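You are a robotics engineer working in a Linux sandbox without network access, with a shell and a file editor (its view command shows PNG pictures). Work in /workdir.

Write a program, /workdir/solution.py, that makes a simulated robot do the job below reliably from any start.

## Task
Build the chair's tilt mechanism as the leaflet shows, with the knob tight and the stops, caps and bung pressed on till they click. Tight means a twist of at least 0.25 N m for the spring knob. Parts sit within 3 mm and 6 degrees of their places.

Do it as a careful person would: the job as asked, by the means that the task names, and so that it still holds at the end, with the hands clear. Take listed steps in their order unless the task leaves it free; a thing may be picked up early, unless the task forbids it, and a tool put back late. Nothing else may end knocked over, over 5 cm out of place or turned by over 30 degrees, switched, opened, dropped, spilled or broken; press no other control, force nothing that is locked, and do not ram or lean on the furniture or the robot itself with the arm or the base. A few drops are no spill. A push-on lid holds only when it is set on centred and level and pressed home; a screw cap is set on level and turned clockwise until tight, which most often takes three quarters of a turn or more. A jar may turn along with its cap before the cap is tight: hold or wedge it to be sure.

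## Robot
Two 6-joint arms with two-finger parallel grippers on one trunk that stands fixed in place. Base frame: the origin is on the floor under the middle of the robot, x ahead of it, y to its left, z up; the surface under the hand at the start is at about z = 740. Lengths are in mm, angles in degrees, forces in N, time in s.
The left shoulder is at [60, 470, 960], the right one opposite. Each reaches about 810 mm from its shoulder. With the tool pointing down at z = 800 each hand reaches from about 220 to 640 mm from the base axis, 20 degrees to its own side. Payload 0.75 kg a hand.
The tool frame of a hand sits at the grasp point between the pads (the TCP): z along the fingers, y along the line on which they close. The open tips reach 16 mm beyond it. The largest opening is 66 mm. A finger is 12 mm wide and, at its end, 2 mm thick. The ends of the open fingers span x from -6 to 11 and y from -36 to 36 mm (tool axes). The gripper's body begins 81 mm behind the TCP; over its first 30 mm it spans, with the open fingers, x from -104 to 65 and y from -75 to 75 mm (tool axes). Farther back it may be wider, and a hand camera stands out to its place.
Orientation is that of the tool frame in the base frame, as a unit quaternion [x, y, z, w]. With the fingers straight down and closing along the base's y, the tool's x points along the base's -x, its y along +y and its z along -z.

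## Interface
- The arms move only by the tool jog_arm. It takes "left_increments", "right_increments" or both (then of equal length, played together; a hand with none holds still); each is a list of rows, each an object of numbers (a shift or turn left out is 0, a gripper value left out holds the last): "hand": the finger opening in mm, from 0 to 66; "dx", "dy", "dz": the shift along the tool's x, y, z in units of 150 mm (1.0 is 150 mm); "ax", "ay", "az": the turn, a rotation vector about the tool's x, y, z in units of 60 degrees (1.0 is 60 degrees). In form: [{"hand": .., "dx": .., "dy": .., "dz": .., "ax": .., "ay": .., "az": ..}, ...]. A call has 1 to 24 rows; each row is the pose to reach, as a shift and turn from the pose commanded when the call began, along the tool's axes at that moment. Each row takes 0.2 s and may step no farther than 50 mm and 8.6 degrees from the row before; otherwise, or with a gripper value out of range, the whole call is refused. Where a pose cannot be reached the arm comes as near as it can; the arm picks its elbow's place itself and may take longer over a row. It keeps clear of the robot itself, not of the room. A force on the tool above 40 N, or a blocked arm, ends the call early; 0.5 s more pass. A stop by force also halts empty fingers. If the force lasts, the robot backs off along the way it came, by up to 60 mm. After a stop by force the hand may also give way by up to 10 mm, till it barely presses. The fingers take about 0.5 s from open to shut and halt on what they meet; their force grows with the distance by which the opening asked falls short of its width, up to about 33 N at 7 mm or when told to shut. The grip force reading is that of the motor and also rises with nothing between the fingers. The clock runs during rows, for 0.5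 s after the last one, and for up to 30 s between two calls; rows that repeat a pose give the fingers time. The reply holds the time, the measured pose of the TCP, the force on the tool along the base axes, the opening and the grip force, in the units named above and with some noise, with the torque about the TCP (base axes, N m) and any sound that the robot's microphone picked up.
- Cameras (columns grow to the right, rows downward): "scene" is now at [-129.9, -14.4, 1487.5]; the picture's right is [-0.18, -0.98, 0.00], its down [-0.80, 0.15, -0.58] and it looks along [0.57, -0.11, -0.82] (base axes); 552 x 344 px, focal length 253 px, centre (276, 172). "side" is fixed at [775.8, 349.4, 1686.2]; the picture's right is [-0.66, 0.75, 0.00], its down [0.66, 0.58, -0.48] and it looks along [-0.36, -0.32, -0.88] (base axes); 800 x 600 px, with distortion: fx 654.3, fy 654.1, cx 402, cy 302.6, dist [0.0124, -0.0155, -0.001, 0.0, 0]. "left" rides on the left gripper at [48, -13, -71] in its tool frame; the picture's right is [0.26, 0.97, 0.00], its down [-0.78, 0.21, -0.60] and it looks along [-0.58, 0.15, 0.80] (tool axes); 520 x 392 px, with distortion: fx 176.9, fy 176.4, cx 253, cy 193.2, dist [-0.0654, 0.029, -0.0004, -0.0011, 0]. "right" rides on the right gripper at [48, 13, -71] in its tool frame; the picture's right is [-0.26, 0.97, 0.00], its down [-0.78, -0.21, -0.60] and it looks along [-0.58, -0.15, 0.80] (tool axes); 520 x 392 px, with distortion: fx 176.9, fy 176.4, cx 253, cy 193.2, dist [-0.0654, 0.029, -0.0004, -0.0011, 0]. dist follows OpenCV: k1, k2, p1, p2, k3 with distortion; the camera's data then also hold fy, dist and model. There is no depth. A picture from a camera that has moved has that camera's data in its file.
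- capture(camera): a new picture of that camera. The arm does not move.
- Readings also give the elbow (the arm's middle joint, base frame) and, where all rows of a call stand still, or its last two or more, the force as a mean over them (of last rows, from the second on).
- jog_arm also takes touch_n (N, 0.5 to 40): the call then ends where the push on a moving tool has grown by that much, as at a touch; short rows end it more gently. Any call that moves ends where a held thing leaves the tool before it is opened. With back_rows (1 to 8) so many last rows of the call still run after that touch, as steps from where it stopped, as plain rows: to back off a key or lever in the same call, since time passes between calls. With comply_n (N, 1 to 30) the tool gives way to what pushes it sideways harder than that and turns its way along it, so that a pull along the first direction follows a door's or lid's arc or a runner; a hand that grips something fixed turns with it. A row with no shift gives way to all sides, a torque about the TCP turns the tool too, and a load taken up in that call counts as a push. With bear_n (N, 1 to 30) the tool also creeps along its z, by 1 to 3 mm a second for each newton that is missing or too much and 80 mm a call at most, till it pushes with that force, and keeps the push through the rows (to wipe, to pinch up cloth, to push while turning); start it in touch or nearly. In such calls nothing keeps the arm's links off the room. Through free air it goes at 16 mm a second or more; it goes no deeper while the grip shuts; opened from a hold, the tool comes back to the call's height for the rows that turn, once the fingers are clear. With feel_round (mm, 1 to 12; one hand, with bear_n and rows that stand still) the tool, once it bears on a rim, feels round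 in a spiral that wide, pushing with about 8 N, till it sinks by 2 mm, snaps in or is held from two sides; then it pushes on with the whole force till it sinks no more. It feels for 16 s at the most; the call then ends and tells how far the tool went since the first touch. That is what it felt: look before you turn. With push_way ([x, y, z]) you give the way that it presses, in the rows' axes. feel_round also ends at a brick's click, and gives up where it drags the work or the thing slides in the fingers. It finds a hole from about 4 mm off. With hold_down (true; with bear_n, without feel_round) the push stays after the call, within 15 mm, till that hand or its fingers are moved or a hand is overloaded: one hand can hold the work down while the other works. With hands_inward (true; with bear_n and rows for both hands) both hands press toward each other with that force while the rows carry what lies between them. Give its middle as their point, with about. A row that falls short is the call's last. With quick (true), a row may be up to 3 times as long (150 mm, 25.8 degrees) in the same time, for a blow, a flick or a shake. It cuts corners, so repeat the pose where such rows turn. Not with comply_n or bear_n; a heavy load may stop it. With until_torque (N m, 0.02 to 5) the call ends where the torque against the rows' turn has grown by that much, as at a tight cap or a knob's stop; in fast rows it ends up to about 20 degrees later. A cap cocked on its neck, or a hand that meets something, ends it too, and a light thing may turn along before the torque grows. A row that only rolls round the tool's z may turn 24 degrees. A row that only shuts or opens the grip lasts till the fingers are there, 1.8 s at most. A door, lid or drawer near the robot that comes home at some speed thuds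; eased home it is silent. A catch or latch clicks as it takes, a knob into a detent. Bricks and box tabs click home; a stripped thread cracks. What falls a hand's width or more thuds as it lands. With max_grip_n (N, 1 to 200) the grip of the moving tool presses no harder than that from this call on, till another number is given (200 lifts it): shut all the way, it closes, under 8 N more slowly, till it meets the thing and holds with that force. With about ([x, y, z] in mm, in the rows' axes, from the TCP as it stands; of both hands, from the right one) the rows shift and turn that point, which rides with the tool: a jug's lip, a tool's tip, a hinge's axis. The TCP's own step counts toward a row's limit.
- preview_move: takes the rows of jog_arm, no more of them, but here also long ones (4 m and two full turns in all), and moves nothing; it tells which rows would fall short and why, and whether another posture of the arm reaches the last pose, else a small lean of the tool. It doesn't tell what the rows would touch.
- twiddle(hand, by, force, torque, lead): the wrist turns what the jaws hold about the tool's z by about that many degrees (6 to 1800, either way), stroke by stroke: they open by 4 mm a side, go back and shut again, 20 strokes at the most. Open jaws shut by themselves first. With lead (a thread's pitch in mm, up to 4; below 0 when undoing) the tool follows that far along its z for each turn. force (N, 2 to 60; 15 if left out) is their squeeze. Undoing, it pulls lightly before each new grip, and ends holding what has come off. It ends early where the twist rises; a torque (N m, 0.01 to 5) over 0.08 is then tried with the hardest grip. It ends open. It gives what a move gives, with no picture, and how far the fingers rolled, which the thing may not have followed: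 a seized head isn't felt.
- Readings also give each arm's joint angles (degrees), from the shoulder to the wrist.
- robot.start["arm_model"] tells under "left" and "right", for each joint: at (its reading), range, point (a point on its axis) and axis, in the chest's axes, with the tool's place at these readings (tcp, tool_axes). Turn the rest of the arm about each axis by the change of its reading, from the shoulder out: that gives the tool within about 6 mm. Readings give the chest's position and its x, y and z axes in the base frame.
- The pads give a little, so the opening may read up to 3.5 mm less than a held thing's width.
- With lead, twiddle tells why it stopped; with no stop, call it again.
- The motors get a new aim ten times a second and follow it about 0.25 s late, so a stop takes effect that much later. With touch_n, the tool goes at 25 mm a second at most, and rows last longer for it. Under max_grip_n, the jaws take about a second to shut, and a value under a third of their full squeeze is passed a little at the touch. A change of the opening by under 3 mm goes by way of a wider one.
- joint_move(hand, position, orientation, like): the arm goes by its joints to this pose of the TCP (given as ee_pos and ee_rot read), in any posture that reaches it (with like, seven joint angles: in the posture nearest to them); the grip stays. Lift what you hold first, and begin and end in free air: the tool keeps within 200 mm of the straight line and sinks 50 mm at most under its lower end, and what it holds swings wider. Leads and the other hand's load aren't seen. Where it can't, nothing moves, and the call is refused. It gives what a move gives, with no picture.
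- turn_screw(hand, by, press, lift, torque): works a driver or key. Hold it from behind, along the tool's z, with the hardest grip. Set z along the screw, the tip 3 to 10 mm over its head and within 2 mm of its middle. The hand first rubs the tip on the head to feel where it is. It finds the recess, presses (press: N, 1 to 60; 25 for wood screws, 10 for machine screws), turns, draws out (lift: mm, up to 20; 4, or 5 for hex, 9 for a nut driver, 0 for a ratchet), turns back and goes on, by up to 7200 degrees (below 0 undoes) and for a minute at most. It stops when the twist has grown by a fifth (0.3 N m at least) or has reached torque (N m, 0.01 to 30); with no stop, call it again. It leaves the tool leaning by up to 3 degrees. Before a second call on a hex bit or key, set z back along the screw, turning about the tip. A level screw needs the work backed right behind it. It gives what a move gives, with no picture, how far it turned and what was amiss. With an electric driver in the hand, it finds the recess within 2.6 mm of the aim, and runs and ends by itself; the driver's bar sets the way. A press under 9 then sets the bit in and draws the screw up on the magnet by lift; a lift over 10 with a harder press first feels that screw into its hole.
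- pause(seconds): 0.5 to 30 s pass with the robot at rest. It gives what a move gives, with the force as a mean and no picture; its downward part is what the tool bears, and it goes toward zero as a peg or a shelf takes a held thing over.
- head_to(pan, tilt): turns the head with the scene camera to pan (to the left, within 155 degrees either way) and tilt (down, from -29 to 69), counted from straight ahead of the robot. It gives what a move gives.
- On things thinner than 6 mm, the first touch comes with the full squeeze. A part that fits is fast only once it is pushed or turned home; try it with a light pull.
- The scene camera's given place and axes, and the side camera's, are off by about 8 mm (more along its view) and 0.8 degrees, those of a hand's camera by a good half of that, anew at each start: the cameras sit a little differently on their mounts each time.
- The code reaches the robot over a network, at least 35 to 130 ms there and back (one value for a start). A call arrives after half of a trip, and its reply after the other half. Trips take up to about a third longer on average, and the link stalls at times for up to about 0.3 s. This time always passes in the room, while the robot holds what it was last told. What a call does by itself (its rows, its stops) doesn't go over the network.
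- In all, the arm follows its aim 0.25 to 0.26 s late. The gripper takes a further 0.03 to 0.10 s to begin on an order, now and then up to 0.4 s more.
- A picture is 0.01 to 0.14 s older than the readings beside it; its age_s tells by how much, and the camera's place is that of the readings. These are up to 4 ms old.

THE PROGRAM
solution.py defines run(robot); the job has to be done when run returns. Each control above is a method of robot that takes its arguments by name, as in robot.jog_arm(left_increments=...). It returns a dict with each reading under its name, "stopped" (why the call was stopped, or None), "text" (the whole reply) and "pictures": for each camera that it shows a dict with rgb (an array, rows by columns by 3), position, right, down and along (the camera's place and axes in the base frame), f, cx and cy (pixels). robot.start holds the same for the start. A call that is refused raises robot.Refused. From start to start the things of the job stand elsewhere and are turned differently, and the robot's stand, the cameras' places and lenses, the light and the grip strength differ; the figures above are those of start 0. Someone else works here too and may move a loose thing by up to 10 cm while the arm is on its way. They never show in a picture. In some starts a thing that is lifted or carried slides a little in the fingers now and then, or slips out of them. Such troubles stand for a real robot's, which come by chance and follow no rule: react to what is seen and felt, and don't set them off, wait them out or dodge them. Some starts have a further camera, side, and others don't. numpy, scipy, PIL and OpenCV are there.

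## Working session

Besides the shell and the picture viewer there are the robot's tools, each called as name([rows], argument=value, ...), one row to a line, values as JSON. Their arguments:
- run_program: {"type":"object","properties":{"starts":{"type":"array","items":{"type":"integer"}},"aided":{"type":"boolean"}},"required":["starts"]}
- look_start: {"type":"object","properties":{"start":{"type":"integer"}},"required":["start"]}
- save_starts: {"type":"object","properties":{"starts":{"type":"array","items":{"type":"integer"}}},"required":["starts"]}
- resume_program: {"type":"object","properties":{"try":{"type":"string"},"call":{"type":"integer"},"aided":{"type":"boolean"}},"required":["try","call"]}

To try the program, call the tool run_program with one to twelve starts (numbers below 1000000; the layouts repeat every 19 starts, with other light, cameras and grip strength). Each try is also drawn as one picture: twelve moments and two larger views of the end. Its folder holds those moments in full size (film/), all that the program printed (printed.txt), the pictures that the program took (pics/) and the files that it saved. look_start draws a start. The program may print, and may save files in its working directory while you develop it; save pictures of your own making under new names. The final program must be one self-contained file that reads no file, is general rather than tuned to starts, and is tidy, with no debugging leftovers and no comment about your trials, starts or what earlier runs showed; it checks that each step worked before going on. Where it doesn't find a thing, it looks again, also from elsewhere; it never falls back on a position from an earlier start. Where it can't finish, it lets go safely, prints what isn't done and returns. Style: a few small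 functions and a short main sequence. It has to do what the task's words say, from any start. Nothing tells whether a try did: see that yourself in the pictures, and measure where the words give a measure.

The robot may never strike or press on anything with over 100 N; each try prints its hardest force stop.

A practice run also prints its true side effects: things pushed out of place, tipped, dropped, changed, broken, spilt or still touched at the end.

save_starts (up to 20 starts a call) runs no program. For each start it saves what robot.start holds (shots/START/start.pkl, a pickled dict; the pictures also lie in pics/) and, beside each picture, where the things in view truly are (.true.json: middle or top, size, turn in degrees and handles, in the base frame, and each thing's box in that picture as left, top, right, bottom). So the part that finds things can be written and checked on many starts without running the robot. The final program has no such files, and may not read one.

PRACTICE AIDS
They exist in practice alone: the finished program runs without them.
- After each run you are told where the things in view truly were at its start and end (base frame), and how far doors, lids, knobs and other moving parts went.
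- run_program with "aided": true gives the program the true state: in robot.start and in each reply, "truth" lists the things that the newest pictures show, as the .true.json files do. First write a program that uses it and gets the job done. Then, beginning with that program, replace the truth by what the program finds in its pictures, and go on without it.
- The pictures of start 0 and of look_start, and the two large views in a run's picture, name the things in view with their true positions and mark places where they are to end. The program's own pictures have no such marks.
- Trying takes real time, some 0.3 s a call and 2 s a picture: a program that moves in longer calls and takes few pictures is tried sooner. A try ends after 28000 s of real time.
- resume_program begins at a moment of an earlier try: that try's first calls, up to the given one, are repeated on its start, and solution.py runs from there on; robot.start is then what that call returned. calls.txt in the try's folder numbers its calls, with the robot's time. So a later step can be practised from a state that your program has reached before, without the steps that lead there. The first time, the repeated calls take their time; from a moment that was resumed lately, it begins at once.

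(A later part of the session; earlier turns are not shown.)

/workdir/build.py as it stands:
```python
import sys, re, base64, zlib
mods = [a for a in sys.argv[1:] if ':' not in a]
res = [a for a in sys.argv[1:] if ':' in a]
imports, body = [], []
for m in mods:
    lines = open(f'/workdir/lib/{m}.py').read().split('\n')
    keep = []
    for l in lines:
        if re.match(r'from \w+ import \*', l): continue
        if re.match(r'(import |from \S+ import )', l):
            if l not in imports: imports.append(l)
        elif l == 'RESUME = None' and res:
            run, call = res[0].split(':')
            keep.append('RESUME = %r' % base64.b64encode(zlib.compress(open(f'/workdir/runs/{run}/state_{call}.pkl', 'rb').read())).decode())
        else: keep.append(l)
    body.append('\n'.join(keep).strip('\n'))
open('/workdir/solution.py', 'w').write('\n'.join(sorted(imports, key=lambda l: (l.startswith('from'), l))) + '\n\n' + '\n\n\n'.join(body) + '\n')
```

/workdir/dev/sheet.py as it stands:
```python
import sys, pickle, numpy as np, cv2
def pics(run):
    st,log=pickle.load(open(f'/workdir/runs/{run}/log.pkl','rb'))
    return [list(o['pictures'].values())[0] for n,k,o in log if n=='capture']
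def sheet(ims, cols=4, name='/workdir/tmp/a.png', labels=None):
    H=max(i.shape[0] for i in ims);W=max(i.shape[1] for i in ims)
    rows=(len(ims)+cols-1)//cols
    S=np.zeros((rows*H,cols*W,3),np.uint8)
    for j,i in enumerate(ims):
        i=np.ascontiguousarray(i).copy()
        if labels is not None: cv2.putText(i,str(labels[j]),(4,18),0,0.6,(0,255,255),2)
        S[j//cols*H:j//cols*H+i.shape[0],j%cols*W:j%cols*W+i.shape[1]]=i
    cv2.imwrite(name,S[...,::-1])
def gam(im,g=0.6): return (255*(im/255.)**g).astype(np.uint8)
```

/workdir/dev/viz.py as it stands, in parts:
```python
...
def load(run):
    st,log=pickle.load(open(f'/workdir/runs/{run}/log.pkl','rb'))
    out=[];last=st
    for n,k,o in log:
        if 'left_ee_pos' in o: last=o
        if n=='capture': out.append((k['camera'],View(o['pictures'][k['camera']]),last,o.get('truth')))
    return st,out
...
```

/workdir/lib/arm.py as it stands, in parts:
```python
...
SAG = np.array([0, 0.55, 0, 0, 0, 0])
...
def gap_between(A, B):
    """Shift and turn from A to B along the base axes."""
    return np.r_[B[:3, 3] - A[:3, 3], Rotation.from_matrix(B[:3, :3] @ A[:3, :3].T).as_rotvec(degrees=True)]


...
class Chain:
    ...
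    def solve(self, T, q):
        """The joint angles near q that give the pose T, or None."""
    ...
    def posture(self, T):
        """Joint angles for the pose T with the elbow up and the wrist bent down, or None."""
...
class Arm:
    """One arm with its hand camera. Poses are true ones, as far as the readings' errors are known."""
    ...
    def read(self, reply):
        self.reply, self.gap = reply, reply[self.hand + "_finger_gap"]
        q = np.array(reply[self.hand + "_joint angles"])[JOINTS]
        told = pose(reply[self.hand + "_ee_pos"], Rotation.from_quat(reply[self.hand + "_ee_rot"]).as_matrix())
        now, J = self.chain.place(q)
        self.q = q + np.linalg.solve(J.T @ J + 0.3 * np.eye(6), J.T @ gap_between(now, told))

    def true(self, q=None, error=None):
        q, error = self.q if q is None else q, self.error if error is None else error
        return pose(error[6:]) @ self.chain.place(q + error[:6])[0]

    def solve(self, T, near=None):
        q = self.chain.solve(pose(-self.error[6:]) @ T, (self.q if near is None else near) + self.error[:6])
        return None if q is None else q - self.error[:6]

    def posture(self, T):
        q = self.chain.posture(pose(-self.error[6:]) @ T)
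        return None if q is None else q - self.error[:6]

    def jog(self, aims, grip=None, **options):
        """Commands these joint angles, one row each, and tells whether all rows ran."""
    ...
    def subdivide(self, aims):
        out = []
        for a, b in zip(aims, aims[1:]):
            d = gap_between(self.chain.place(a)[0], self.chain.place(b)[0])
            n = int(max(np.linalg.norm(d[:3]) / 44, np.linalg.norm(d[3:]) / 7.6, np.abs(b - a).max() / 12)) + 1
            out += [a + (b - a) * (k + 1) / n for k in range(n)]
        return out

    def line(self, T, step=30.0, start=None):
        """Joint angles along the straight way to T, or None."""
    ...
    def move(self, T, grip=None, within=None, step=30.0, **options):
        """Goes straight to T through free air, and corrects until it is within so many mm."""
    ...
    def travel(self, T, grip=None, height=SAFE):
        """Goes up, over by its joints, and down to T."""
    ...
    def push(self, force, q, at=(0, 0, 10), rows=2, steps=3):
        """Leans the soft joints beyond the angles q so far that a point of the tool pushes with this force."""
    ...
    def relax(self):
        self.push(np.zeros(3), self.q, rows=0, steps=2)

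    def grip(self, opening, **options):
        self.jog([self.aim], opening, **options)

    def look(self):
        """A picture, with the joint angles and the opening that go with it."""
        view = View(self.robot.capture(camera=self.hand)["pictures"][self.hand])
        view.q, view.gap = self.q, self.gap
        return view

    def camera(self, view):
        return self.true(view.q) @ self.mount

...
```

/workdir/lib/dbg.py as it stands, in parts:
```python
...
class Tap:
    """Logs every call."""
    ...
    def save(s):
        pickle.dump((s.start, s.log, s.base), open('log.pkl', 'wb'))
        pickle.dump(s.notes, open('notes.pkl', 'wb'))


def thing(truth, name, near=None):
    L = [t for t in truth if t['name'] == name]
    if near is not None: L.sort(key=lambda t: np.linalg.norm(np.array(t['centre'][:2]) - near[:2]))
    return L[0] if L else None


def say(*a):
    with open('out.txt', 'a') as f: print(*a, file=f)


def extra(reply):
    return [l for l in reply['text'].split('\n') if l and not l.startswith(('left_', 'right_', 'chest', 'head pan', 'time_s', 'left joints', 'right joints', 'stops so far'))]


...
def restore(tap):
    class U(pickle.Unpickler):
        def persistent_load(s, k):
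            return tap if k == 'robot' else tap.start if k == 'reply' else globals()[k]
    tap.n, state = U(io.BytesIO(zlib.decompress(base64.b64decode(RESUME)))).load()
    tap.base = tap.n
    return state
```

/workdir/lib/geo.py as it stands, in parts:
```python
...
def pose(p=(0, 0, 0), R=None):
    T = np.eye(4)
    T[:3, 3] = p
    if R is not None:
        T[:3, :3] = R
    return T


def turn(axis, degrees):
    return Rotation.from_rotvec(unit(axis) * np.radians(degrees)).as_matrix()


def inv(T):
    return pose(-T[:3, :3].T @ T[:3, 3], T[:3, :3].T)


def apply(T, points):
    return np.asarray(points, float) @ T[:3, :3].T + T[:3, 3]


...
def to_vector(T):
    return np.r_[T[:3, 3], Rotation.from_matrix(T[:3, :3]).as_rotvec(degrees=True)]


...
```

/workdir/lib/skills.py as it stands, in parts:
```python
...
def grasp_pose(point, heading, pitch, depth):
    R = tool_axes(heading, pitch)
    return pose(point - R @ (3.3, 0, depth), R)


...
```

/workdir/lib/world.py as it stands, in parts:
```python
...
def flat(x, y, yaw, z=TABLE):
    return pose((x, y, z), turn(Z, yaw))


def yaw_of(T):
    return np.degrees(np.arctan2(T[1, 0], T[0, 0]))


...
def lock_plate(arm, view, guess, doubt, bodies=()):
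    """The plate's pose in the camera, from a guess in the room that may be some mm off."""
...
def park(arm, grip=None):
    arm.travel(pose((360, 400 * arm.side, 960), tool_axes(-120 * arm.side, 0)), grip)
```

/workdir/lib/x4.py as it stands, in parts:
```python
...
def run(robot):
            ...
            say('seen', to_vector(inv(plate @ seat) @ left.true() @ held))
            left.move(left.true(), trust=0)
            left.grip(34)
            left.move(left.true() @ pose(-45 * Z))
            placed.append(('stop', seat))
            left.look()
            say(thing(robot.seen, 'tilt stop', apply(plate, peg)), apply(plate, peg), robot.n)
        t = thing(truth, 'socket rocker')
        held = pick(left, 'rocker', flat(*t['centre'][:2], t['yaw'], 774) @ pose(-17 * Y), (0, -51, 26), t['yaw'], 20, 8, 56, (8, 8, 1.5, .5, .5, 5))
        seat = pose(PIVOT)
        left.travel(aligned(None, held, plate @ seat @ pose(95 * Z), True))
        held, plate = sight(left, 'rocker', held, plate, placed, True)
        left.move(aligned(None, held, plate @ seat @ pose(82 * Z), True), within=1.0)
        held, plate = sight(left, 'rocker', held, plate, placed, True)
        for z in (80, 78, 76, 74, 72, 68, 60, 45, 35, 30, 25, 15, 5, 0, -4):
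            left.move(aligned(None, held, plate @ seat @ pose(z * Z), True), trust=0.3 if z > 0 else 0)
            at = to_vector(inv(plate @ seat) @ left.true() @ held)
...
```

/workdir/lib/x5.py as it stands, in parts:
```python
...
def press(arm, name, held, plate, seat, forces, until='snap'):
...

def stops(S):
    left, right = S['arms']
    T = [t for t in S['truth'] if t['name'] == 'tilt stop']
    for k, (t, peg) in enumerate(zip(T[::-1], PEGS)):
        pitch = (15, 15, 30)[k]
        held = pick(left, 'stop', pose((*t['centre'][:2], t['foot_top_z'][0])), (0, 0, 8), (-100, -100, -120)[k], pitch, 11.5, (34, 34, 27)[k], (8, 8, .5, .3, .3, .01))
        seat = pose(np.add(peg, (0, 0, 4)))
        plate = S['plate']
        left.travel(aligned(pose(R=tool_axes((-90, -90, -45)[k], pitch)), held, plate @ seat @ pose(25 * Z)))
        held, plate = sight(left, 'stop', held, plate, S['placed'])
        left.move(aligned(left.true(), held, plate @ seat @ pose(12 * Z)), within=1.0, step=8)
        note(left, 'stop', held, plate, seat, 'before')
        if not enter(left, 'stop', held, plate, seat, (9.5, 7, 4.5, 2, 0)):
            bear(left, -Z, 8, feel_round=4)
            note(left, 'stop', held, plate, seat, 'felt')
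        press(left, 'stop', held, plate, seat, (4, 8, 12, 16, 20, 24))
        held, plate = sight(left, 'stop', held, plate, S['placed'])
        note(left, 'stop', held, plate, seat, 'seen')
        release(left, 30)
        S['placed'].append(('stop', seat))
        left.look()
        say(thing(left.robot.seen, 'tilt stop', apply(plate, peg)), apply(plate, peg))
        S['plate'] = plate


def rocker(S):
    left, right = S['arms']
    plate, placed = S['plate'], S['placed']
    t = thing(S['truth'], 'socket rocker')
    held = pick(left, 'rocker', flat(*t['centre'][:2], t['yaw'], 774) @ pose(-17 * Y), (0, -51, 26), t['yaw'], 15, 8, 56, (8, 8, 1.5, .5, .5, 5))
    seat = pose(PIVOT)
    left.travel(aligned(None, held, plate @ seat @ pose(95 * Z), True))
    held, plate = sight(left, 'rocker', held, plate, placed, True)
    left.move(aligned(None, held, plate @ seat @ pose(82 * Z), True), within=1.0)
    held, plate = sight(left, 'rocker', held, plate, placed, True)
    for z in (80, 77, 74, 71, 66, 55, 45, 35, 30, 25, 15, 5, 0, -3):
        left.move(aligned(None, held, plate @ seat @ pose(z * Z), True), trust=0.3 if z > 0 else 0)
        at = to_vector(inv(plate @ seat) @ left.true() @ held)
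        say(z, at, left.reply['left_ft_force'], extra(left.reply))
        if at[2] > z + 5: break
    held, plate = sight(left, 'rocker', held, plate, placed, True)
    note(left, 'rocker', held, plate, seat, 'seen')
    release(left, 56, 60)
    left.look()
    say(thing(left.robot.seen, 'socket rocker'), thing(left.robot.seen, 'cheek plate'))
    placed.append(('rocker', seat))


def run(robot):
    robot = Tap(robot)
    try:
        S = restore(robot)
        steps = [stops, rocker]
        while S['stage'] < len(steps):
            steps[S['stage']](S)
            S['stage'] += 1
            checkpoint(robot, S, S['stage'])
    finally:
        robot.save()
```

```bash
cd /workdir; cat runs/012_start15/out.txt | cut -c1-250 | grep -v -e lifted -e 'refine stop'
```

```text
grasp stop off [ 0.16 -0.76  0.07 -0.21 -0.15  0.09]
   gap 16.8 32.5 []
   plate [-1.06 -0.56  0.45  0.12  0.64  0.15] (114, 123) [0.36 0.14 0.38 0.23 0.29 0.15]
   before [ 0.68  0.74 12.38  0.05 -0.47 99.87] call 50
     9.5 [ 0.24 -0.74 12.28 -0.01 -0.06 99.58] [-4.7, 6.4, 1.5] []
     7 [ 1.12  0.19  8.63  0.07  0.09 99.43] [-5.5, 7.2, 2.1] []
     4.5 [ 2.4   1.02  7.28 -0.21 -0.37 99.35] [0.3, -2.7, 3.5] []
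     2 [ 2.76  1.38  7.2  -0.34 -0.56 99.3 ] [0.2, -1.1, 5.7] []
   bear 8 {'feel_round': 4} [-2.03  3.35 -8.27 -1.14 -0.67  0.41] [2.5, -1.9, 1.8] ['the left tool went since the first touch: [-2.1, 3.7, -7.9]', 'heard: snap', 'stopped in row 2 (left hand): it sank and bears again, or is held from two sides; the c
   felt [-0.13 -0.42 -0.99 -0.84 -1.98 99.71] call 55
     press 4 [-0.32 -0.21 -0.88 -0.83 -2.01 99.72] [-1.3, 1.2, 9.6] []
     press 8 [-0.49 -0.11 -0.87 -0.85 -2.11 99.63] [2.6, -3.5, 13.1] []
     press 12 [-0.59  0.09 -0.86 -0.84 -2.16 99.65] [1.5, -2.2, 18.5] []
     press 16 [-0.74  0.04 -0.87 -0.62 -2.07 99.55] [-3.2, 3.4, 20.7] []
     press 20 [-0.89  0.15 -1.26 -0.62 -2.12 99.64] [-1.9, 2.0, 24.7] []
     press 24 [-1.2   0.38 -1.35 -0.54 -2.13 99.66] [1.3, -3.7, 29.0] []
   plate [ 0.52 -0.04  0.45  0.21  0.05 -0.06] (82, 99) [0.38 0.12 0.39 0.23 0.22 0.17]
   seen [-1.15 -1.28 -1.35  2.35  0.42 99.7 ] call 63
{'name': 'tilt stop', 'centre': [338.0, 4.0, 750.0], 'size': [17.0, 17.0, 12.0], 'yaw': -117.0, 'tilt': 0, 'foot_top_z': [744.0, 756.0]} [340.96   5.47 740.71]
grasp stop off [-1.21 -1.31 -0.46  0.14  0.1  -0.39]
   gap 16.8 32.7 []
   plate [-0.98  0.    0.23 -0.03 -0.32  0.06] (144, 146) [0.17 0.2  0.24 0.1  0.33 0.05]
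   before [ 1.5   2.   14.27  0.   -0.34 99.19] call 87
     9.5 [-0.11  0.51  8.93  0.15  0.25 99.19] [-2.0, 3.4, 1.6] []
     7 [ 1.88  1.03  8.14 -0.24 -0.28 99.36] [1.8, -2.7, 1.6] []
     4.5 [ 1.52  0.74  6.98 -0.08 -0.4  99.29] [1.2, -1.2, 3.2] []
     2 [ 0.58  0.08  2.81  0.07 -0.13 99.26] [-1.0, 2.5, 1.8] []
     0 [ 0.73  0.08  2.43 -0.   -0.21 99.39] [-0.8, 0.5, 4.6] []
     press 4 [ 0.8  -0.49  1.99 -0.19 -0.08 99.39] [0.4, -1.5, 3.0] []
     press 8 [ 0.54 -0.14  1.03  0.01 -0.22 99.4 ] [-2.3, 1.0, 8.0] ['heard: snap']
   plate [ 0.52 -0.33 -0.42 -0.01  0.16 -0.08] (105, 110) [0.22 0.2  0.17 0.09 0.27 0.07]
   seen [-0.8  -1.07 -0.24  2.77  3.84 99.44] call 96
{'name': 'tilt stop', 'centre': [338.0, -34.0, 750.0], 'size': [17.0, 17.0, 12.0], 'yaw': 51.0, 'tilt': 0, 'foot_top_z': [744.0, 756.0]} [340.51 -32.05 740.16]
grasp stop off [-0.12  0.94 -0.28  0.    0.39  0.04]
   gap 16.7 33.2 []
```

```bash
cd /workdir; cat > lib/x6.py <<'E'
from skills import *


def run(robot):
    robot = Tap(robot)
    try:
        S = restore(robot)
        left, right = S['arms']
        plate = S['plate']
        T = grasp_pose(apply(plate, (38.2, -10, 28)), 180, 0, 6)
        right.travel(pose(50 * Z) @ T, 50)
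        view = right.look()
        seen, count, sd = lock_plate(right, view, plate, 6)
        plate = right.camera(view) @ seen
        T = grasp_pose(apply(plate, (38.2, -10, 24)), yaw_of(plate) - 90, 0, 6)
        right.move(T, 36, within=1.5, step=10)
        right.grip(0)
        right.jog([right.aim] * 2)
        say('gap', right.gap, right.reply['right_mean force'])
        q0, A = right.q, right.true()
        for f in (3, 6, 9, 12, 15, 18):
            right.push(Z * f, q0)
            say('lift', f, gap_between(A, right.true()), right.reply['right_mean force'], extra(right.reply))
            if right.true()[2, 3] > A[2, 3] + 10: break
        right.look()
        say(thing(robot.seen, 'cheek plate'))
        right.push(Z * 0, q0)
        say('down', gap_between(A, right.true()))
        q0, A = right.q, right.true()
        for f in (2, 4, 6, 8, 10, 12):
            right.push(-X * f, q0)
            say('pull', f, gap_between(A, right.true()), right.reply['right_mean force'], extra(right.reply))
            if right.true()[0, 3] < A[0, 3] - 10: break
        right.relax()
        held = inv(T) @ plate
        A = right.true()
        c = pose((A @ held)[:3, 3])
        for a in (10, 20, 40, 80, 40, 0):
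            G = pose(3 * Z) @ c @ pose(R=turn(Z, a)) @ inv(c) @ A
            right.jog(right.subdivide([right.aim] + [q + SAG for q in right.line(G, start=right.aim - SAG)]) + [right.solve(G) + SAG] * 2)
            right.look()
            t = thing(robot.seen, 'cheek plate')
            say('turn', a, gap_between(G, right.true()), right.reply['right_mean force'], right.reply['right_ft_torque'], right.gap, extra(right.reply), t and (t['centre'], t['yaw'], t['tilt']))
        G = pose(3 * Z) @ flat(390, -45, -50) @ inv(held)
        right.move(G, step=10)
        right.relax()
        right.grip(40)
        right.move(pose(60 * Z) @ right.true())
        right.look()
    finally:
        robot.save()
E
python build.py geo edge parts arm world dbg skills x6 009_start15:34
```

```text
(no output)
```

resume_program(try="009_start15", call=34, aided=true)

```text
start 15: the program ran to its end; ended at 108 s after 39 calls; force stops 0; side effects: none; picture: runs/013_start15/film.png
truly, at the start (base frame, mm): cheek plate middle [410.0, -15.0, 786.0], turned -90.0 degrees; socket rocker middle [549.0, 329.0, 785.0], turned -1.0 degrees; pivot bush middle [379.0, 311.0, 776.0], turned 89.0 degrees; pivot bush middle [345.0, -263.0, 776.0], turned 90.0 degrees; pivot pin middle [270.0, -333.0, 776.0], turned -25.0 degrees; paddle lever middle [304.0, 334.0, 776.0], turned -53.0 degrees; spring seat middle [420.0, -260.0, 766.0], turned -90.0 degrees; tension spring middle [585.0, -368.0, 762.0], turned 125.0 degrees; thrust washer middle [420.0, -402.0, 764.0], turned -90.0 degrees; tilt stop middle [341.0, 334.0, 758.0], turned -4.0 degrees; tilt stop middle [429.0, 98.0, 746.0], turned 40.0 degrees; tilt stop middle [361.0, 174.0, 746.0], turned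 -120.0 degrees; pin cap middle [381.0, 394.0, 776.0], turned 7.0 degrees; lever cap middle [345.0, -349.0, 776.0], turned 63.0 degrees; spring knob middle [312.0, -188.0, 756.0], turned -89.0 degrees; socket bung middle [497.0, -452.0, 752.0], turned 45.0 degrees
truly, at the end (base frame, mm): cheek plate middle [389.0, -40.0, 786.0], turned -56.0 degrees; socket rocker middle [549.0, 329.0, 785.0], turned -1.0 degrees; pivot bush middle [379.0, 311.0, 776.0], turned 89.0 degrees; pivot bush middle [345.0, -263.0, 776.0], turned 90.0 degrees; pivot pin middle [270.0, -333.0, 776.0], turned -25.0 degrees; paddle lever middle [304.0, 334.0, 776.0], turned -53.0 degrees; spring seat middle [420.0, -260.0, 766.0], turned -90.0 degrees; tension spring middle [585.0, -368.0, 762.0], turned 125.0 degrees; thrust washer middle [420.0, -402.0, 764.0], turned -90.0 degrees; tilt stop middle [341.0, 334.0, 758.0], turned -4.0 degrees; tilt stop middle [398.0, 119.0, 746.0], turned -6.0 degrees; tilt stop middle [361.0, 174.0, 746.0], turned -120.0 degrees; pin cap middle [381.0, 394.0, 776.0], turned 7.0 degrees; lever cap middle [345.0, -349.0, 776.0], turned 63.0 degrees; spring knob middle [312.0, -188.0, 756.0], turned -89.0 degrees; socket bung middle [497.0, -452.0, 752.0], turned 45.0 degrees
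```

```bash
cd /workdir; cat runs/013_start15/out.txt | cut -c1-250
```

```text
gap 13.9 [5.94, 6.03, 0.15]
lift 3 [ 0.   -0.1   0.1   0.    0.01  0.02] [-3.29, -3.53, -0.48] []
lift 6 [ 0.1  -0.    0.1   0.01 -0.01 -0.  ] [-0.74, -0.99, -3.2] []
lift 9 [ 0.31  0.1   0.79 -0.02 -0.08  0.01] [-0.33, -0.15, -6.09] []
lift 12 [ 1.12  0.97  0.85  0.21 -0.33  0.1 ] [4.34, 5.93, -8.94] []
lift 15 [ 2.14  1.64  2.01  0.34 -0.6   0.21] [1.69, 2.64, -9.85] []
lift 18 [ 2.13  1.74  2.41  0.35 -0.59  0.23] [4.4, 6.0, -17.69] []
{'name': 'cheek plate', 'centre': [412.0, -13.0, 787.0], 'size': [150.0, 220.0, 92.0], 'yaw': -90.0, 'tilt': 1, 'foot_top_z': [740.0, 835.0]}
down [ 1.73  0.95  0.34  0.12 -0.44  0.14]
pull 2 [ 0.1  0.1 -0.1 -0.  -0.   0. ] [2.79, 0.45, 0.65] []
pull 4 [-0.01  0.09 -0.1  -0.07 -0.02  0.1 ] [0.91, -4.34, 0.45] []
pull 6 [-0.01  0.19 -0.1  -0.08 -0.01  0.1 ] [3.46, -3.19, 1.46] []
pull 8 [-0.01  0.28 -0.2  -0.07 -0.01  0.11] [11.68, 4.59, 3.55] []
pull 10 [-2.83  0.45  0.09 -0.2   0.57  0.01] [10.89, 1.19, 4.25] []
pull 12 [-7.52  1.51 -0.34 -0.25  1.15  0.01] [10.73, 0.38, 6.03] []
turn 10 [-3.8  -0.42 -2.35 -0.09  0.33 -0.93] [-8.31, -9.11, -1.95] [0.17, -0.08, -0.46] 15.1 [] ([405.0, -14.0, 786.0], -86.0, 0)
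turn 20 [-3.16 -0.03 -2.13  0.02  0.4  -1.05] [-7.92, -8.11, -0.64] [0.08, 0.04, -0.56] 16.0 [] ([408.0, -13.0, 786.0], -80.0, 0)
turn 40 [-0.77 -1.33 -1.53 -0.04  0.39 -1.26] [-8.94, -9.92, -1.03] [0.12, -0.22, -0.58] 17.7 [] ([413.0, -12.0, 786.0], -66.0, 0)
turn 80 [ 2.6  -3.96 -0.57  0.18  0.34 -1.95] [-9.36, -10.18, -1.0] [0.04, 0.12, -0.69] 20.4 [] ([416.0, -6.0, 786.0], -35.0, 0)
turn 40 [ 5.7   3.34 -0.82  0.66 -0.87  1.69] [11.25, 10.76, -0.52] [0.11, -0.08, 0.64] 15.8 [] ([404.0, -14.0, 786.0], -40.0, 0)
turn 0 [ 8.89 -1.96 -2.13  0.25 -0.9   1.58] [10.75, 9.19, -1.04] [-0.27, -0.16, 0.76] 21.8 [] ([394.0, -16.0, 786.0], -61.0, 0)
```

```bash
cd /workdir; python - <<'E'
s=open('lib/x5.py').read()
s=s.replace('''def stops(S):
    left, right = S['arms']
''','''def fresh(S):
    robot = S['arms'][0].robot
    robot.capture(camera='side')
    S['truth'] = robot.seen


def shift(S):
    left, right = S['arms']
    plate = S['plate']
    T = grasp_pose(apply(plate, (38.2, -10, 12)), 90, 0, 11)
    right.travel(pose(50 * Z) @ T, 60)
    view = right.look()
    seen, count, sd = lock_plate(right, view, plate, 6)
    plate = right.camera(view) @ seen
    T = grasp_pose(apply(plate, (38.2, -10, 12)), yaw_of(plate) + 180, 0, 11)
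    right.move(T, 50, within=1.5, step=10)
    right.grip(0)
    right.jog([right.aim] * 2)
    say('gap', right.gap, right.reply['right_mean force'])
    held = inv(T) @ plate
    for a in (-90, -80, -50, 10, -50, -110, -90):
        G = pose(2 * Z) @ flat(390, -45, a) @ inv(held)
        right.jog(right.subdivide([right.aim] + [q + SAG for q in right.line(G, 10, start=right.aim - SAG)]) + [right.solve(G) + SAG] * 2)
        right.look()
        t = thing(right.robot.seen, 'cheek plate')
        say('turn', a, gap_between(G, right.true()), right.reply['right_ft_torque'], right.gap, extra(right.reply), t and (t['centre'], t['yaw'], t['tilt']))
    right.relax()
    plate = flat(*(right.true() @ held)[:2, 3], yaw_of(right.true() @ held))
    right.grip(50)
    right.move(pose(80 * Z) @ right.true())
    view = right.look()
    S['plate'] = right.camera(view) @ lock_plate(right, view, plate, 15)[0]
    say(to_vector(S['plate']))
    park(right)


def stops(S):
    left, right = S['arms']
    fresh(S)
''')
s=s.replace("T = [t for t in S['truth'] if t['name'] == 'tilt stop']","T = sorted([t for t in S['truth'] if t['name'] == 'tilt stop'], key=lambda t: -t['centre'][1])")
s=s.replace("pitch = (15, 15, 30)[k]","pitch = (20, 20, 38)[k]").replace("(-90, -90, -45)[k]","(-80, -80, -50)[k]").replace("(-100, -100, -120)[k]","(-80, -80, -100)[k]")
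s=s.replace("steps = [stops, rocker]","steps = [shift, stops, rocker]")
s=s.replace("press(left, 'stop', held, plate, seat, (4, 8, 12, 16, 20, 24))","if 'snap' not in left.reply['text']: press(left, 'stop', held, plate, seat, (6, 12, 18, 24))")
s=s.replace("t['yaw'], 15, 8, 56","t['yaw'], 20, 8, 56")
open('lib/x5.py','w').write(s)
E
python build.py geo edge parts arm world dbg skills x5 009_start15:34
```

```text
(no output)
```

resume_program(try="009_start15", call=34, aided=true)

```text
start 15: the program crashed; ended at 161 s after 71 calls; force stops 1, the hardest at 40 N; side effects: tilt stop2 is still touched; picture: runs/014_start15/film.png
truly, at the start (base frame, mm): cheek plate middle [410.0, -15.0, 786.0], turned -90.0 degrees; socket rocker middle [549.0, 329.0, 785.0], turned -1.0 degrees; pivot bush middle [379.0, 311.0, 776.0], turned 89.0 degrees; pivot bush middle [345.0, -263.0, 776.0], turned 90.0 degrees; pivot pin middle [270.0, -333.0, 776.0], turned -25.0 degrees; paddle lever middle [304.0, 334.0, 776.0], turned -53.0 degrees; spring seat middle [420.0, -260.0, 766.0], turned -90.0 degrees; tension spring middle [585.0, -368.0, 762.0], turned 125.0 degrees; thrust washer middle [420.0, -402.0, 764.0], turned -90.0 degrees; tilt stop middle [341.0, 334.0, 758.0], turned -4.0 degrees; tilt stop middle [429.0, 98.0, 746.0], turned 40.0 degrees; tilt stop middle [361.0, 174.0, 746.0], turned -120.0 degrees; pin cap middle [381.0, 394.0, 776.0], turned 7.0 degrees; lever cap middle [345.0, -349.0, 776.0], turned 63.0 degrees; spring knob middle [312.0, -188.0, 756.0], turned -89.0 degrees; socket bung middle [497.0, -452.0, 752.0], turned 45.0 degrees
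truly, at the end (base frame, mm): cheek plate middle [391.0, -27.0, 786.0], turned -67.0 degrees; socket rocker middle [549.0, 329.0, 785.0], turned -1.0 degrees; pivot bush middle [379.0, 311.0, 776.0], turned 89.0 degrees; pivot bush middle [345.0, -263.0, 776.0], turned 90.0 degrees; pivot pin middle [270.0, -333.0, 776.0], turned -25.0 degrees; paddle lever middle [304.0, 334.0, 776.0], turned -53.0 degrees; spring seat middle [420.0, -260.0, 766.0], turned -90.0 degrees; tension spring middle [585.0, -368.0, 762.0], turned 125.0 degrees; thrust washer middle [420.0, -402.0, 764.0], turned -90.0 degrees; tilt stop middle [341.0, 334.0, 758.0], turned -4.0 degrees; tilt stop middle [326.0, -4.0, 750.0], turned 45.0 degrees; tilt stop middle [311.0, -52.0, 764.0], turned -121.0 degrees; pin cap middle [381.0, 394.0, 776.0], turned 7.0 degrees; lever cap middle [345.0, -349.0, 776.0], turned 63.0 degrees; spring knob middle [312.0, -188.0, 756.0], turned -89.0 degrees; socket bung middle [497.0, -452.0, 752.0], turned 45.0 degrees
Traceback (most recent call last):
  File "solution.py", line 929, in run
    steps[S['stage']](S)
    ~~~~~~~~~~~~~~~~~^^^
  File "solution.py", line 885, in stops
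    left.move(aligned(left.true(), held, plate @ seat @ pose(12 * Z)), within=1.0, step=8)
    ~~~~~~~~~^^^^^^^^^^^^^^^^^^^^^^^^^^^^^^^^^^^^^^^^^^^^^^^^^^^^^^^^^^^^^^^^^^^^^^^^^^^^^
  File "solution.py", line 527, in move
    raise Trouble("the %s arm was stopped" % self.hand)
<run_path>.Trouble: the left arm was stopped
```

```bash
cd /workdir; cat runs/014_start15/out.txt | cut -c1-200 | grep -v -e lifted -e 'refine stop'
```

```text
gap 31.8 [1.42, 0.49, 0.21]
turn -90 [ 3.08  4.55 -3.38  0.45 -0.62 -0.47] [-0.11, 0.45, -0.2] 31.8 [] ([391.0, -40.0, 786.0], -91.0, 0)
turn -80 [ 0.21 -2.48 -2.93  0.04  0.28 -1.34] [0.02, 0.03, -0.51] 32.5 [] ([391.0, -46.0, 786.0], -85.0, 0)
turn -50 [ 1.02 -5.98 -0.97 -0.38  0.3  -1.5 ] [0.41, -0.47, -0.38] 34.2 [] ([397.0, -45.0, 786.0], -67.0, 0)
turn 10 [ -3.98 -31.69   0.78  -0.31  -0.44 -38.32] [-0.09, 0.04, 0.1] 0.0 ['stopped in row 6 (right hand): the held thing left the tool; the commanded pose is now the measured one'] ([390.0, -37.0, 7
turn -50 [-13.76 -18.61  -1.34  -0.44  -0.71 -39.34] [0.03, 0.11, 0.05] 0.0 [] ([390.0, -37.0, 786.0], -66.0, 0)
turn -110 [ 13.24  -6.94   0.75  -0.42  -0.17 -14.73] [-0.04, -0.06, 0.04] 0.0 ['right hand out of reach, approached as far as the arm can: row 7 (row 7: joint 6 at its end (1 is at the shoulder); sho
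turn -90 [  1.62  -3.41   1.94  -0.21   0.27 -14.09] [0.05, -0.11, -0.04] 0.0 [] ([390.0, -27.0, 786.0], -66.0, 0)
[ 390.1   -61.81  744.22    2.59   -1.98 -123.08]
CHECKPOINT 61 1
grasp stop off [ 0.26  0.07  0.87 -0.04 -0.05 -0.  ]
   gap 16.7 33.2 []
   plate [ 3.53 -2.03 -8.6   3.29  0.17 -1.4 ] (33, 154) [0.85 0.33 1.35 0.88 0.73 0.74]
   before [  1.37   0.62  13.94   0.03  -0.23 124.34] call 81
     9.5 [  1.32   0.68  13.92  -0.1   -0.28 124.37] [-5.2, 1.7, 13.5] []
   bear 8 {'feel_round': 4} [-1.74  5.27  0.01 -1.08 -0.56  2.69] [5.0, -6.6, 6.4] ['the left tool went since the first touch: [-1.7, 4.7, -0.1]']
   felt [ -2.2   -3.21  14.41   0.16  -1.56 127.12] call 83
     press 6 [ -2.57  -3.21  14.46   0.09  -1.84 127.4 ] [5.6, -6.8, 14.8] []
     press 12 [ -2.84  -3.28  14.3    0.16  -1.9  127.54] [6.1, -8.8, 20.7] []
     press 18 [ -3.12  -3.32  14.22   0.29  -1.82 127.71] [1.5, -3.2, 27.4] []
     press 24 [ -3.31  -3.1   14.28   0.27  -1.94 127.5 ] [4.0, -6.3, 36.9] []
   plate [ 4.28  3.39 -0.72  0.04 -0.92 -1.75] (29, 153) [0.91 0.33 1.64 0.84 0.63 0.65]
   seen [ -3.76  -8.04  12.57   0.97   1.84 129.47] call 89
{'name': 'tilt stop', 'centre': [326.0, -4.0, 750.0], 'size': [17.0, 17.0, 12.0], 'yaw': 45.0, 'tilt': 0, 'foot_top_z': [744.0, 756.0]} [340.85 -11.4  728.04]
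grasp stop off [-0.18 -0.79  0.59 -0.11  0.05  0.56]
   gap 16.8 33.3 []
   plate [-5.79 -2.98 -4.26  0.69  0.99 -2.48] (19, 137) [1.27 0.8  5.06 2.67 2.57 1.07]
```

```bash
cd /workdir; python - <<'E'
s=open('lib/x5.py').read()
a=s.index("def shift(S)");b=s.index("def stops(S)")
s=s[:a]+'''def relock(arm, plate, doubt=12):
    view = arm.look()
    seen, count, sd = lock_plate(arm, view, plate, doubt)
    t = thing(arm.robot.seen, 'cheek plate')
    P = arm.camera(view) @ seen
    say('   relock', to_vector(P), count, t and (t['centre'], t['yaw'], t['tilt']))
    return flat(*P[:2, 3], yaw_of(P))


def spin(arm, plate, by, heading):
    s = np.sign(by)
    def tool(plate, more=0, z=0):
        return grasp_pose(apply(plate, (0, -10, 12 + z)), yaw_of(plate) + heading - 54 * s + more, 0, 11)
    arm.travel(tool(plate, 0, 100), 36)
    plate = relock(arm, plate)
    arm.move(tool(plate, 0, 45), within=1.5)
    arm.move(tool(plate), step=10)
    arm.grip(66)
    for more in np.linspace(0, by + 10 * s, 5)[1:]:
        arm.move(tool(plate, more), trust=0, step=10)
        arm.look()
        t = thing(arm.robot.seen, 'cheek plate')
        say('turn', more, gap_between(tool(plate, more), arm.true()), arm.reply[arm.hand + '_ft_torque'], arm.gap, extra(arm.reply), t and (t['centre'], t['yaw'], t['tilt']))
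    plate = plate @ pose((0, -10, 0), turn(Z, by)) @ pose((0, 10, 0))
    arm.move(tool(plate), trust=0)
    arm.grip(36)
    arm.move(tool(plate, 0, 100))
    return relock(arm, plate, 18)


def shift(S):
    left, right = S['arms']
    plate = S['plate']
    T = grasp_pose(apply(plate, (38.2, -10, 12)), 180, 0, 11)
    right.travel(pose(70 * Z) @ T, 50)
    plate = relock(right, plate)
    T = grasp_pose(apply(plate, (38.2, -10, 12)), yaw_of(plate) - 90, 0, 11)
    right.move(T, 36, within=1.5, step=10)
    right.grip(0)
    right.jog([right.aim] * 2)
    say('gap', right.gap, right.reply['right_mean force'])
    held = inv(T) @ plate
    for _ in range(2):
        right.move(pose(2 * Z) @ flat(390, -45, -90) @ inv(held), step=10)
    right.relax()
    plate = flat(*(right.true() @ held)[:2, 3], yaw_of(right.true() @ held))
    right.grip(36)
    right.move(pose(80 * Z) @ right.true())
    plate = relock(right, plate)
    plate = spin(right, plate, 110, 270)
    plate = spin(right, plate, -90 - yaw_of(plate), 90)
    S['plate'] = plate
    park(right)


'''+s[b:]
open('lib/x5.py','w').write(s)
E
python build.py geo edge parts arm world dbg skills x5 009_start15:34
python - <<'E'
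import sys; sys.path.insert(0,'/workdir/lib')
from skills import *
st,log=pickle.load(open('/workdir/runs/009_start15/log.pkl','rb'))
class R: start=st
a=Arm(R,'right')
for h in (-90+270-54,-90+270-54+120,20+90+54,20+90+54-120): print(h,a.posture(grasp_pose(np.array([380,-45,752.]),h,0,11)))
E
```

```text
126 [ 52.67  50.    68.76   0.05  61.22 106.6 ]
246 [ 53.1   50.83  67.08  -0.01  62.12 -12.94]
164 [52.68 50.43 67.9   0.05 61.68 68.61]
44 [  53.07   49.54   69.68   -0.01   60.72 -170.98]
```

```bash
cd /workdir; sed -i 's/yaw_of(plate), 90)$/yaw_of(plate), 270)/' lib/x5.py; grep -n "spin(right" lib/x5.py; python build.py geo edge parts arm world dbg skills x5 009_start15:34
```

```text
87:    plate = spin(right, plate, 110, 270)
88:    plate = spin(right, plate, -90 - yaw_of(plate), 270)
```

resume_program(try="009_start15", call=34, aided=true)

```text
start 15: the program crashed; ended at 205 s after 121 calls; force stops 0; side effects: tilt stop0 is still touched; picture: runs/015_start15/film.png
truly, at the start (base frame, mm): cheek plate middle [410.0, -15.0, 786.0], turned -90.0 degrees; socket rocker middle [549.0, 329.0, 785.0], turned -1.0 degrees; pivot bush middle [379.0, 311.0, 776.0], turned 89.0 degrees; pivot bush middle [345.0, -263.0, 776.0], turned 90.0 degrees; pivot pin middle [270.0, -333.0, 776.0], turned -25.0 degrees; paddle lever middle [304.0, 334.0, 776.0], turned -53.0 degrees; spring seat middle [420.0, -260.0, 766.0], turned -90.0 degrees; tension spring middle [585.0, -368.0, 762.0], turned 125.0 degrees; thrust washer middle [420.0, -402.0, 764.0], turned -90.0 degrees; tilt stop middle [341.0, 334.0, 758.0], turned -4.0 degrees; tilt stop middle [429.0, 98.0, 746.0], turned 40.0 degrees; tilt stop middle [361.0, 174.0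, 746.0], turned -120.0 degrees; pin cap middle [381.0, 394.0, 776.0], turned 7.0 degrees; lever cap middle [345.0, -349.0, 776.0], turned 63.0 degrees; spring knob middle [312.0, -188.0, 756.0], turned -89.0 degrees; socket bung middle [497.0, -452.0, 752.0], turned 45.0 degrees
truly, at the end (base frame, mm): cheek plate middle [388.0, -43.0, 786.0], turned -83.0 degrees; socket rocker middle [549.0, 329.0, 785.0], turned -1.0 degrees; pivot bush middle [379.0, 311.0, 776.0], turned 89.0 degrees; pivot bush middle [345.0, -263.0, 776.0], turned 90.0 degrees; pivot pin middle [270.0, -333.0, 776.0], turned -25.0 degrees; paddle lever middle [304.0, 336.0, 776.0], turned -89.0 degrees; spring seat middle [420.0, -260.0, 766.0], turned -90.0 degrees; tension spring middle [585.0, -368.0, 762.0], turned 125.0 degrees; thrust washer middle [420.0, -402.0, 764.0], turned -90.0 degrees; tilt stop middle [337.0, 338.0, 788.0], turned -10.0 degrees; tilt stop middle [314.0, -33.0, 750.0], turned 42.0 degrees; tilt stop middle [319.0, -71.0, 750.0], turned -108.0 degrees; pin cap middle [381.0, 394.0, 776.0], turned 7.0 degrees; lever cap middle [345.0, -349.0, 776.0], turned 63.0 degrees; spring knob middle [312.0, -188.0, 756.0], turned -89.0 degrees; socket bung middle [497.0, -452.0, 752.0], turned 45.0 degrees
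Traceback (most recent call last):
  File "solution.py", line 954, in run
    steps[S['stage']](S)
    ~~~~~~~~~~~~~~~~~^^^
  File "solution.py", line 908, in stops
    left.travel(aligned(pose(R=tool_axes((-80, -80, -50)[k], pitch)), held, plate @ seat @ pose(25 * Z)))
    ~~~~~~~~~~~^^^^^^^^^^^^^^^^^^^^^^^^^^^^^^^^^^^^^^^^^^^^^^^^^^^^^^^^^^^^^^^^^^^^^^^^^^^^^^^^^^^^^^^^^^
  File "solution.py", line 535, in travel
    raise Trouble("a pose is out of reach")
<run_path>.Trouble: a pose is out of reach
```

```bash
cd /workdir; cat runs/015_start15/out.txt | cut -c1-200 | grep -v -e lifted -e 'refine stop'
```

```text
   relock [412.66 -14.31 740.25   0.47  -0.31 -90.15] (208, 243) ([410.0, -15.0, 786.0], -90.0, 0)
gap 13.9 [5.14, 5.85, 0.11]
   relock [390.77 -44.28 740.33   0.2   -0.15 -90.05] (256, 262) ([388.0, -45.0, 786.0], -90.0, 0)
   relock [390.92 -44.81 739.7    0.07  -0.39 -90.  ] (292, 292) ([388.0, -45.0, 786.0], -90.0, 0)
turn 30.0 [ 3.38 -4.    0.34 -0.05  0.55 -3.08] [-0.14, 0.02, -1.09] 66.0 [] ([393.0, -46.0, 786.0], -73.0, 0)
turn 60.0 [ 6.4  -4.7   1.42  0.11  0.38 -3.39] [0.21, 0.07, -1.08] 66.1 [] ([393.0, -42.0, 786.0], -44.0, 0)
turn 90.0 [10.93 -5.95  2.24  0.32 -0.13 -3.69] [0.26, 0.23, -1.27] 66.1 [] ([392.0, -40.0, 786.0], -14.0, 0)
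turn 120.0 [12.45 -7.09  2.76  0.57  0.06 -4.55] [-0.07, -0.19, -1.21] 66.1 [] ([387.0, -42.0, 786.0], 14.0, 0)
   relock [388.75 -41.41 740.05   0.33  -0.04  14.49] (307, 307) ([387.0, -43.0, 786.0], 15.0, 0)
   relock [387.25 -42.28 739.5   -0.08   0.48  14.42] (287, 293) ([387.0, -43.0, 786.0], 15.0, 0)
turn -28.621898095030566 [-4.02  3.84  1.16 -0.25 -0.1   3.32] [0.05, -0.11, 1.1] 66.0 [] ([384.0, -37.0, 786.0], 0.0, 0)
turn -57.24379619006113 [-5.96  6.53  2.63  0.15 -0.23  3.33] [-0.01, 0.04, 1.16] 66.0 [] ([388.0, -36.0, 786.0], -28.0, 0)
turn -85.8656942850917 [-7.35  7.59  3.28  0.38 -0.53  3.67] [-0.2, -0.13, 1.2] 66.0 [] ([391.0, -40.0, 786.0], -56.0, 0)
turn -114.48759238012227 [-9.3  12.62  5.36  0.71 -0.7   4.22] [-0.46, -0.13, 1.25] 66.0 [] ([391.0, -43.0, 786.0], -81.0, 0)
   relock [389.95 -41.51 739.96   0.18   0.41 -83.04] (292, 305) ([388.0, -43.0, 786.0], -83.0, 0)
CHECKPOINT 87 1
grasp stop off [ 0.26 -0.99 -0.5   0.2  -0.05 -0.01]
   gap 16.8 32.4 []
   plate [-0.45  1.15  0.38  0.25  0.91  0.19] (138, 148) [0.13 0.11 0.11 0.12 0.21 0.05]
   before [ 0.6   0.65 11.05  0.13 -0.27 82.9 ] call 104
     9.5 [ 0.92 -0.3  11.29 -0.26 -0.07 83.01] [-0.1, -0.1, 2.5] []
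     7 [-0.52 -0.52  6.9   0.1   0.21 82.9 ] [-2.6, 2.1, 3.8] []
     4.5 [-0.47 -0.38  5.47 -0.09  0.23 82.99] [-0.6, -0.8, 2.3] []
     2 [-0.24  0.18  3.74 -0.12 -0.04 83.14] [0.5, -1.5, 3.5] []
     0 [ 0.14 -0.02  2.74 -0.12 -0.05 83.1 ] [-4.8, 7.1, 5.3] ['heard: snap']
   plate [-0.28 -0.09 -0.29 -0.04 -0.26  0.08] (91, 111) [0.28 0.13 0.37 0.21 0.2  0.13]
   seen [-0.19 -0.85  2.23  1.76  3.16 83.03] call 110
{'name': 'tilt stop', 'centre': [314.0, -33.0, 750.0], 'size': [17.0, 17.0, 12.0], 'yaw': 42.0, 'tilt': 0, 'foot_top_z': [744.0, 756.0]} [317.1  -30.85 740.04]
grasp stop off [ 0.22 -0.24 -0.5   0.04  0.01  0.2 ]
   gap 16.8 33.2 []
   plate [-0.05  0.02  0.89  0.11  0.01 -0.  ] (129, 132) [0.19 0.17 0.18 0.11 0.28 0.06]
   before [-0.94  0.34 11.39  0.02 -0.15 82.69] call 131
     9.5 [-1.04  0.34  8.76  0.    0.05 83.02] [-5.6, 7.2, 2.9] []
     7 [ 0.31  0.09  6.58 -0.09 -0.03 83.04] [-3.8, 8.7, 3.8] []
     4.5 [-0.34 -0.19  2.72  0.04  0.14 83.04] [-2.3, 5.0, 1.9] []
     2 [ 0.16  0.05  2.38  0.05 -0.06 83.08] [-1.3, 2.2, 2.5] []
     0 [ 0.1  -0.4   1.05 -0.01  0.05 83.09] [-2.3, 3.6, 4.7] ['heard: snap']
   plate [ 0.19  0.06 -0.02  0.07 -0.03 -0.03] (105, 114) [0.21 0.14 0.13 0.09 0.23 0.06]
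   seen [-0.45 -1.05 -0.21  1.15  3.28 83.13] call 137
{'name': 'tilt stop', 'centre': [319.0, -71.0, 750.0], 'size': [17.0, 17.0, 12.0], 'yaw': -108.0, 'tilt': 0, 'foot_top_z': [744.0, 756.0]} [321.96 -68.63 740.26]
grasp stop off [ 2.19 -2.37 -0.69  0.43  0.28 -0.22]
   gap 16.7 33.4 []
```

```bash
cd /workdir; python - <<'E'
import sys; sys.path.append('dev')
from sheet import *
P=pics('003_start15')
sheet([gam(p['rgb'],0.75) for p in P[13:25]],4,labels=range(13,25))
E
```

```text
(no output)
```

View /workdir/tmp/a.png

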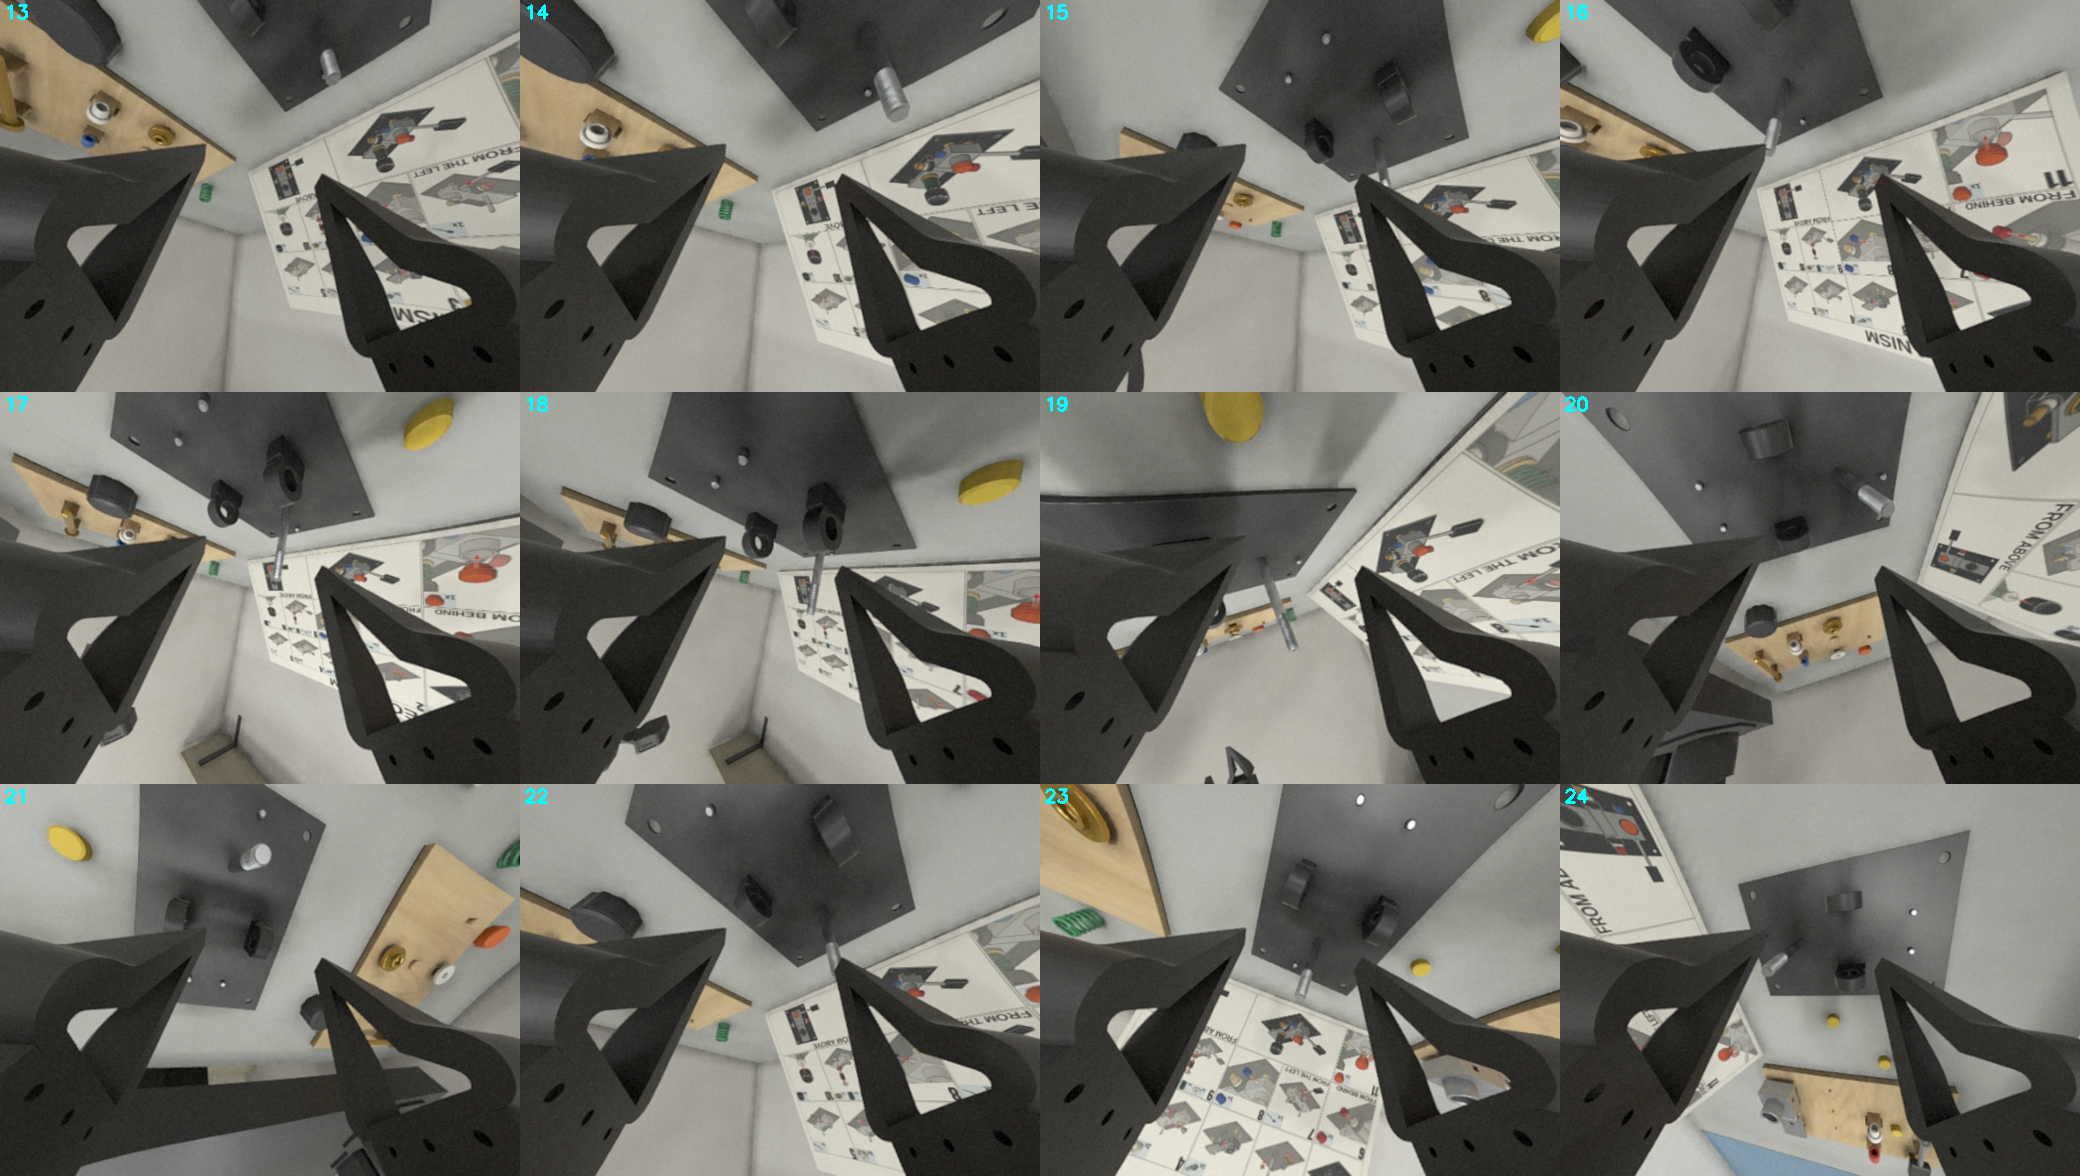

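```bash
cd /workdir; python - <<'E'
import sys; sys.path.append('dev')
from sheet import *
for r in ('002_start0','003_start15','004_start15','005_start15','005_start0','005_start4'):
    try: print(r,len(pics(r)))
    except Exception as e: print(r,e)
P=pics('005_start15')
sheet([cv2.resize(gam(p['rgb'][:260,60:460],0.75),None,fx=.62,fy=.62,interpolation=cv2.INTER_AREA) for p in P],8,labels=range(len(P)))
E
```

```text
002_start0 15
003_start15 66
004_start15 32
005_start15 14
005_start0 11
005_start4 10
```

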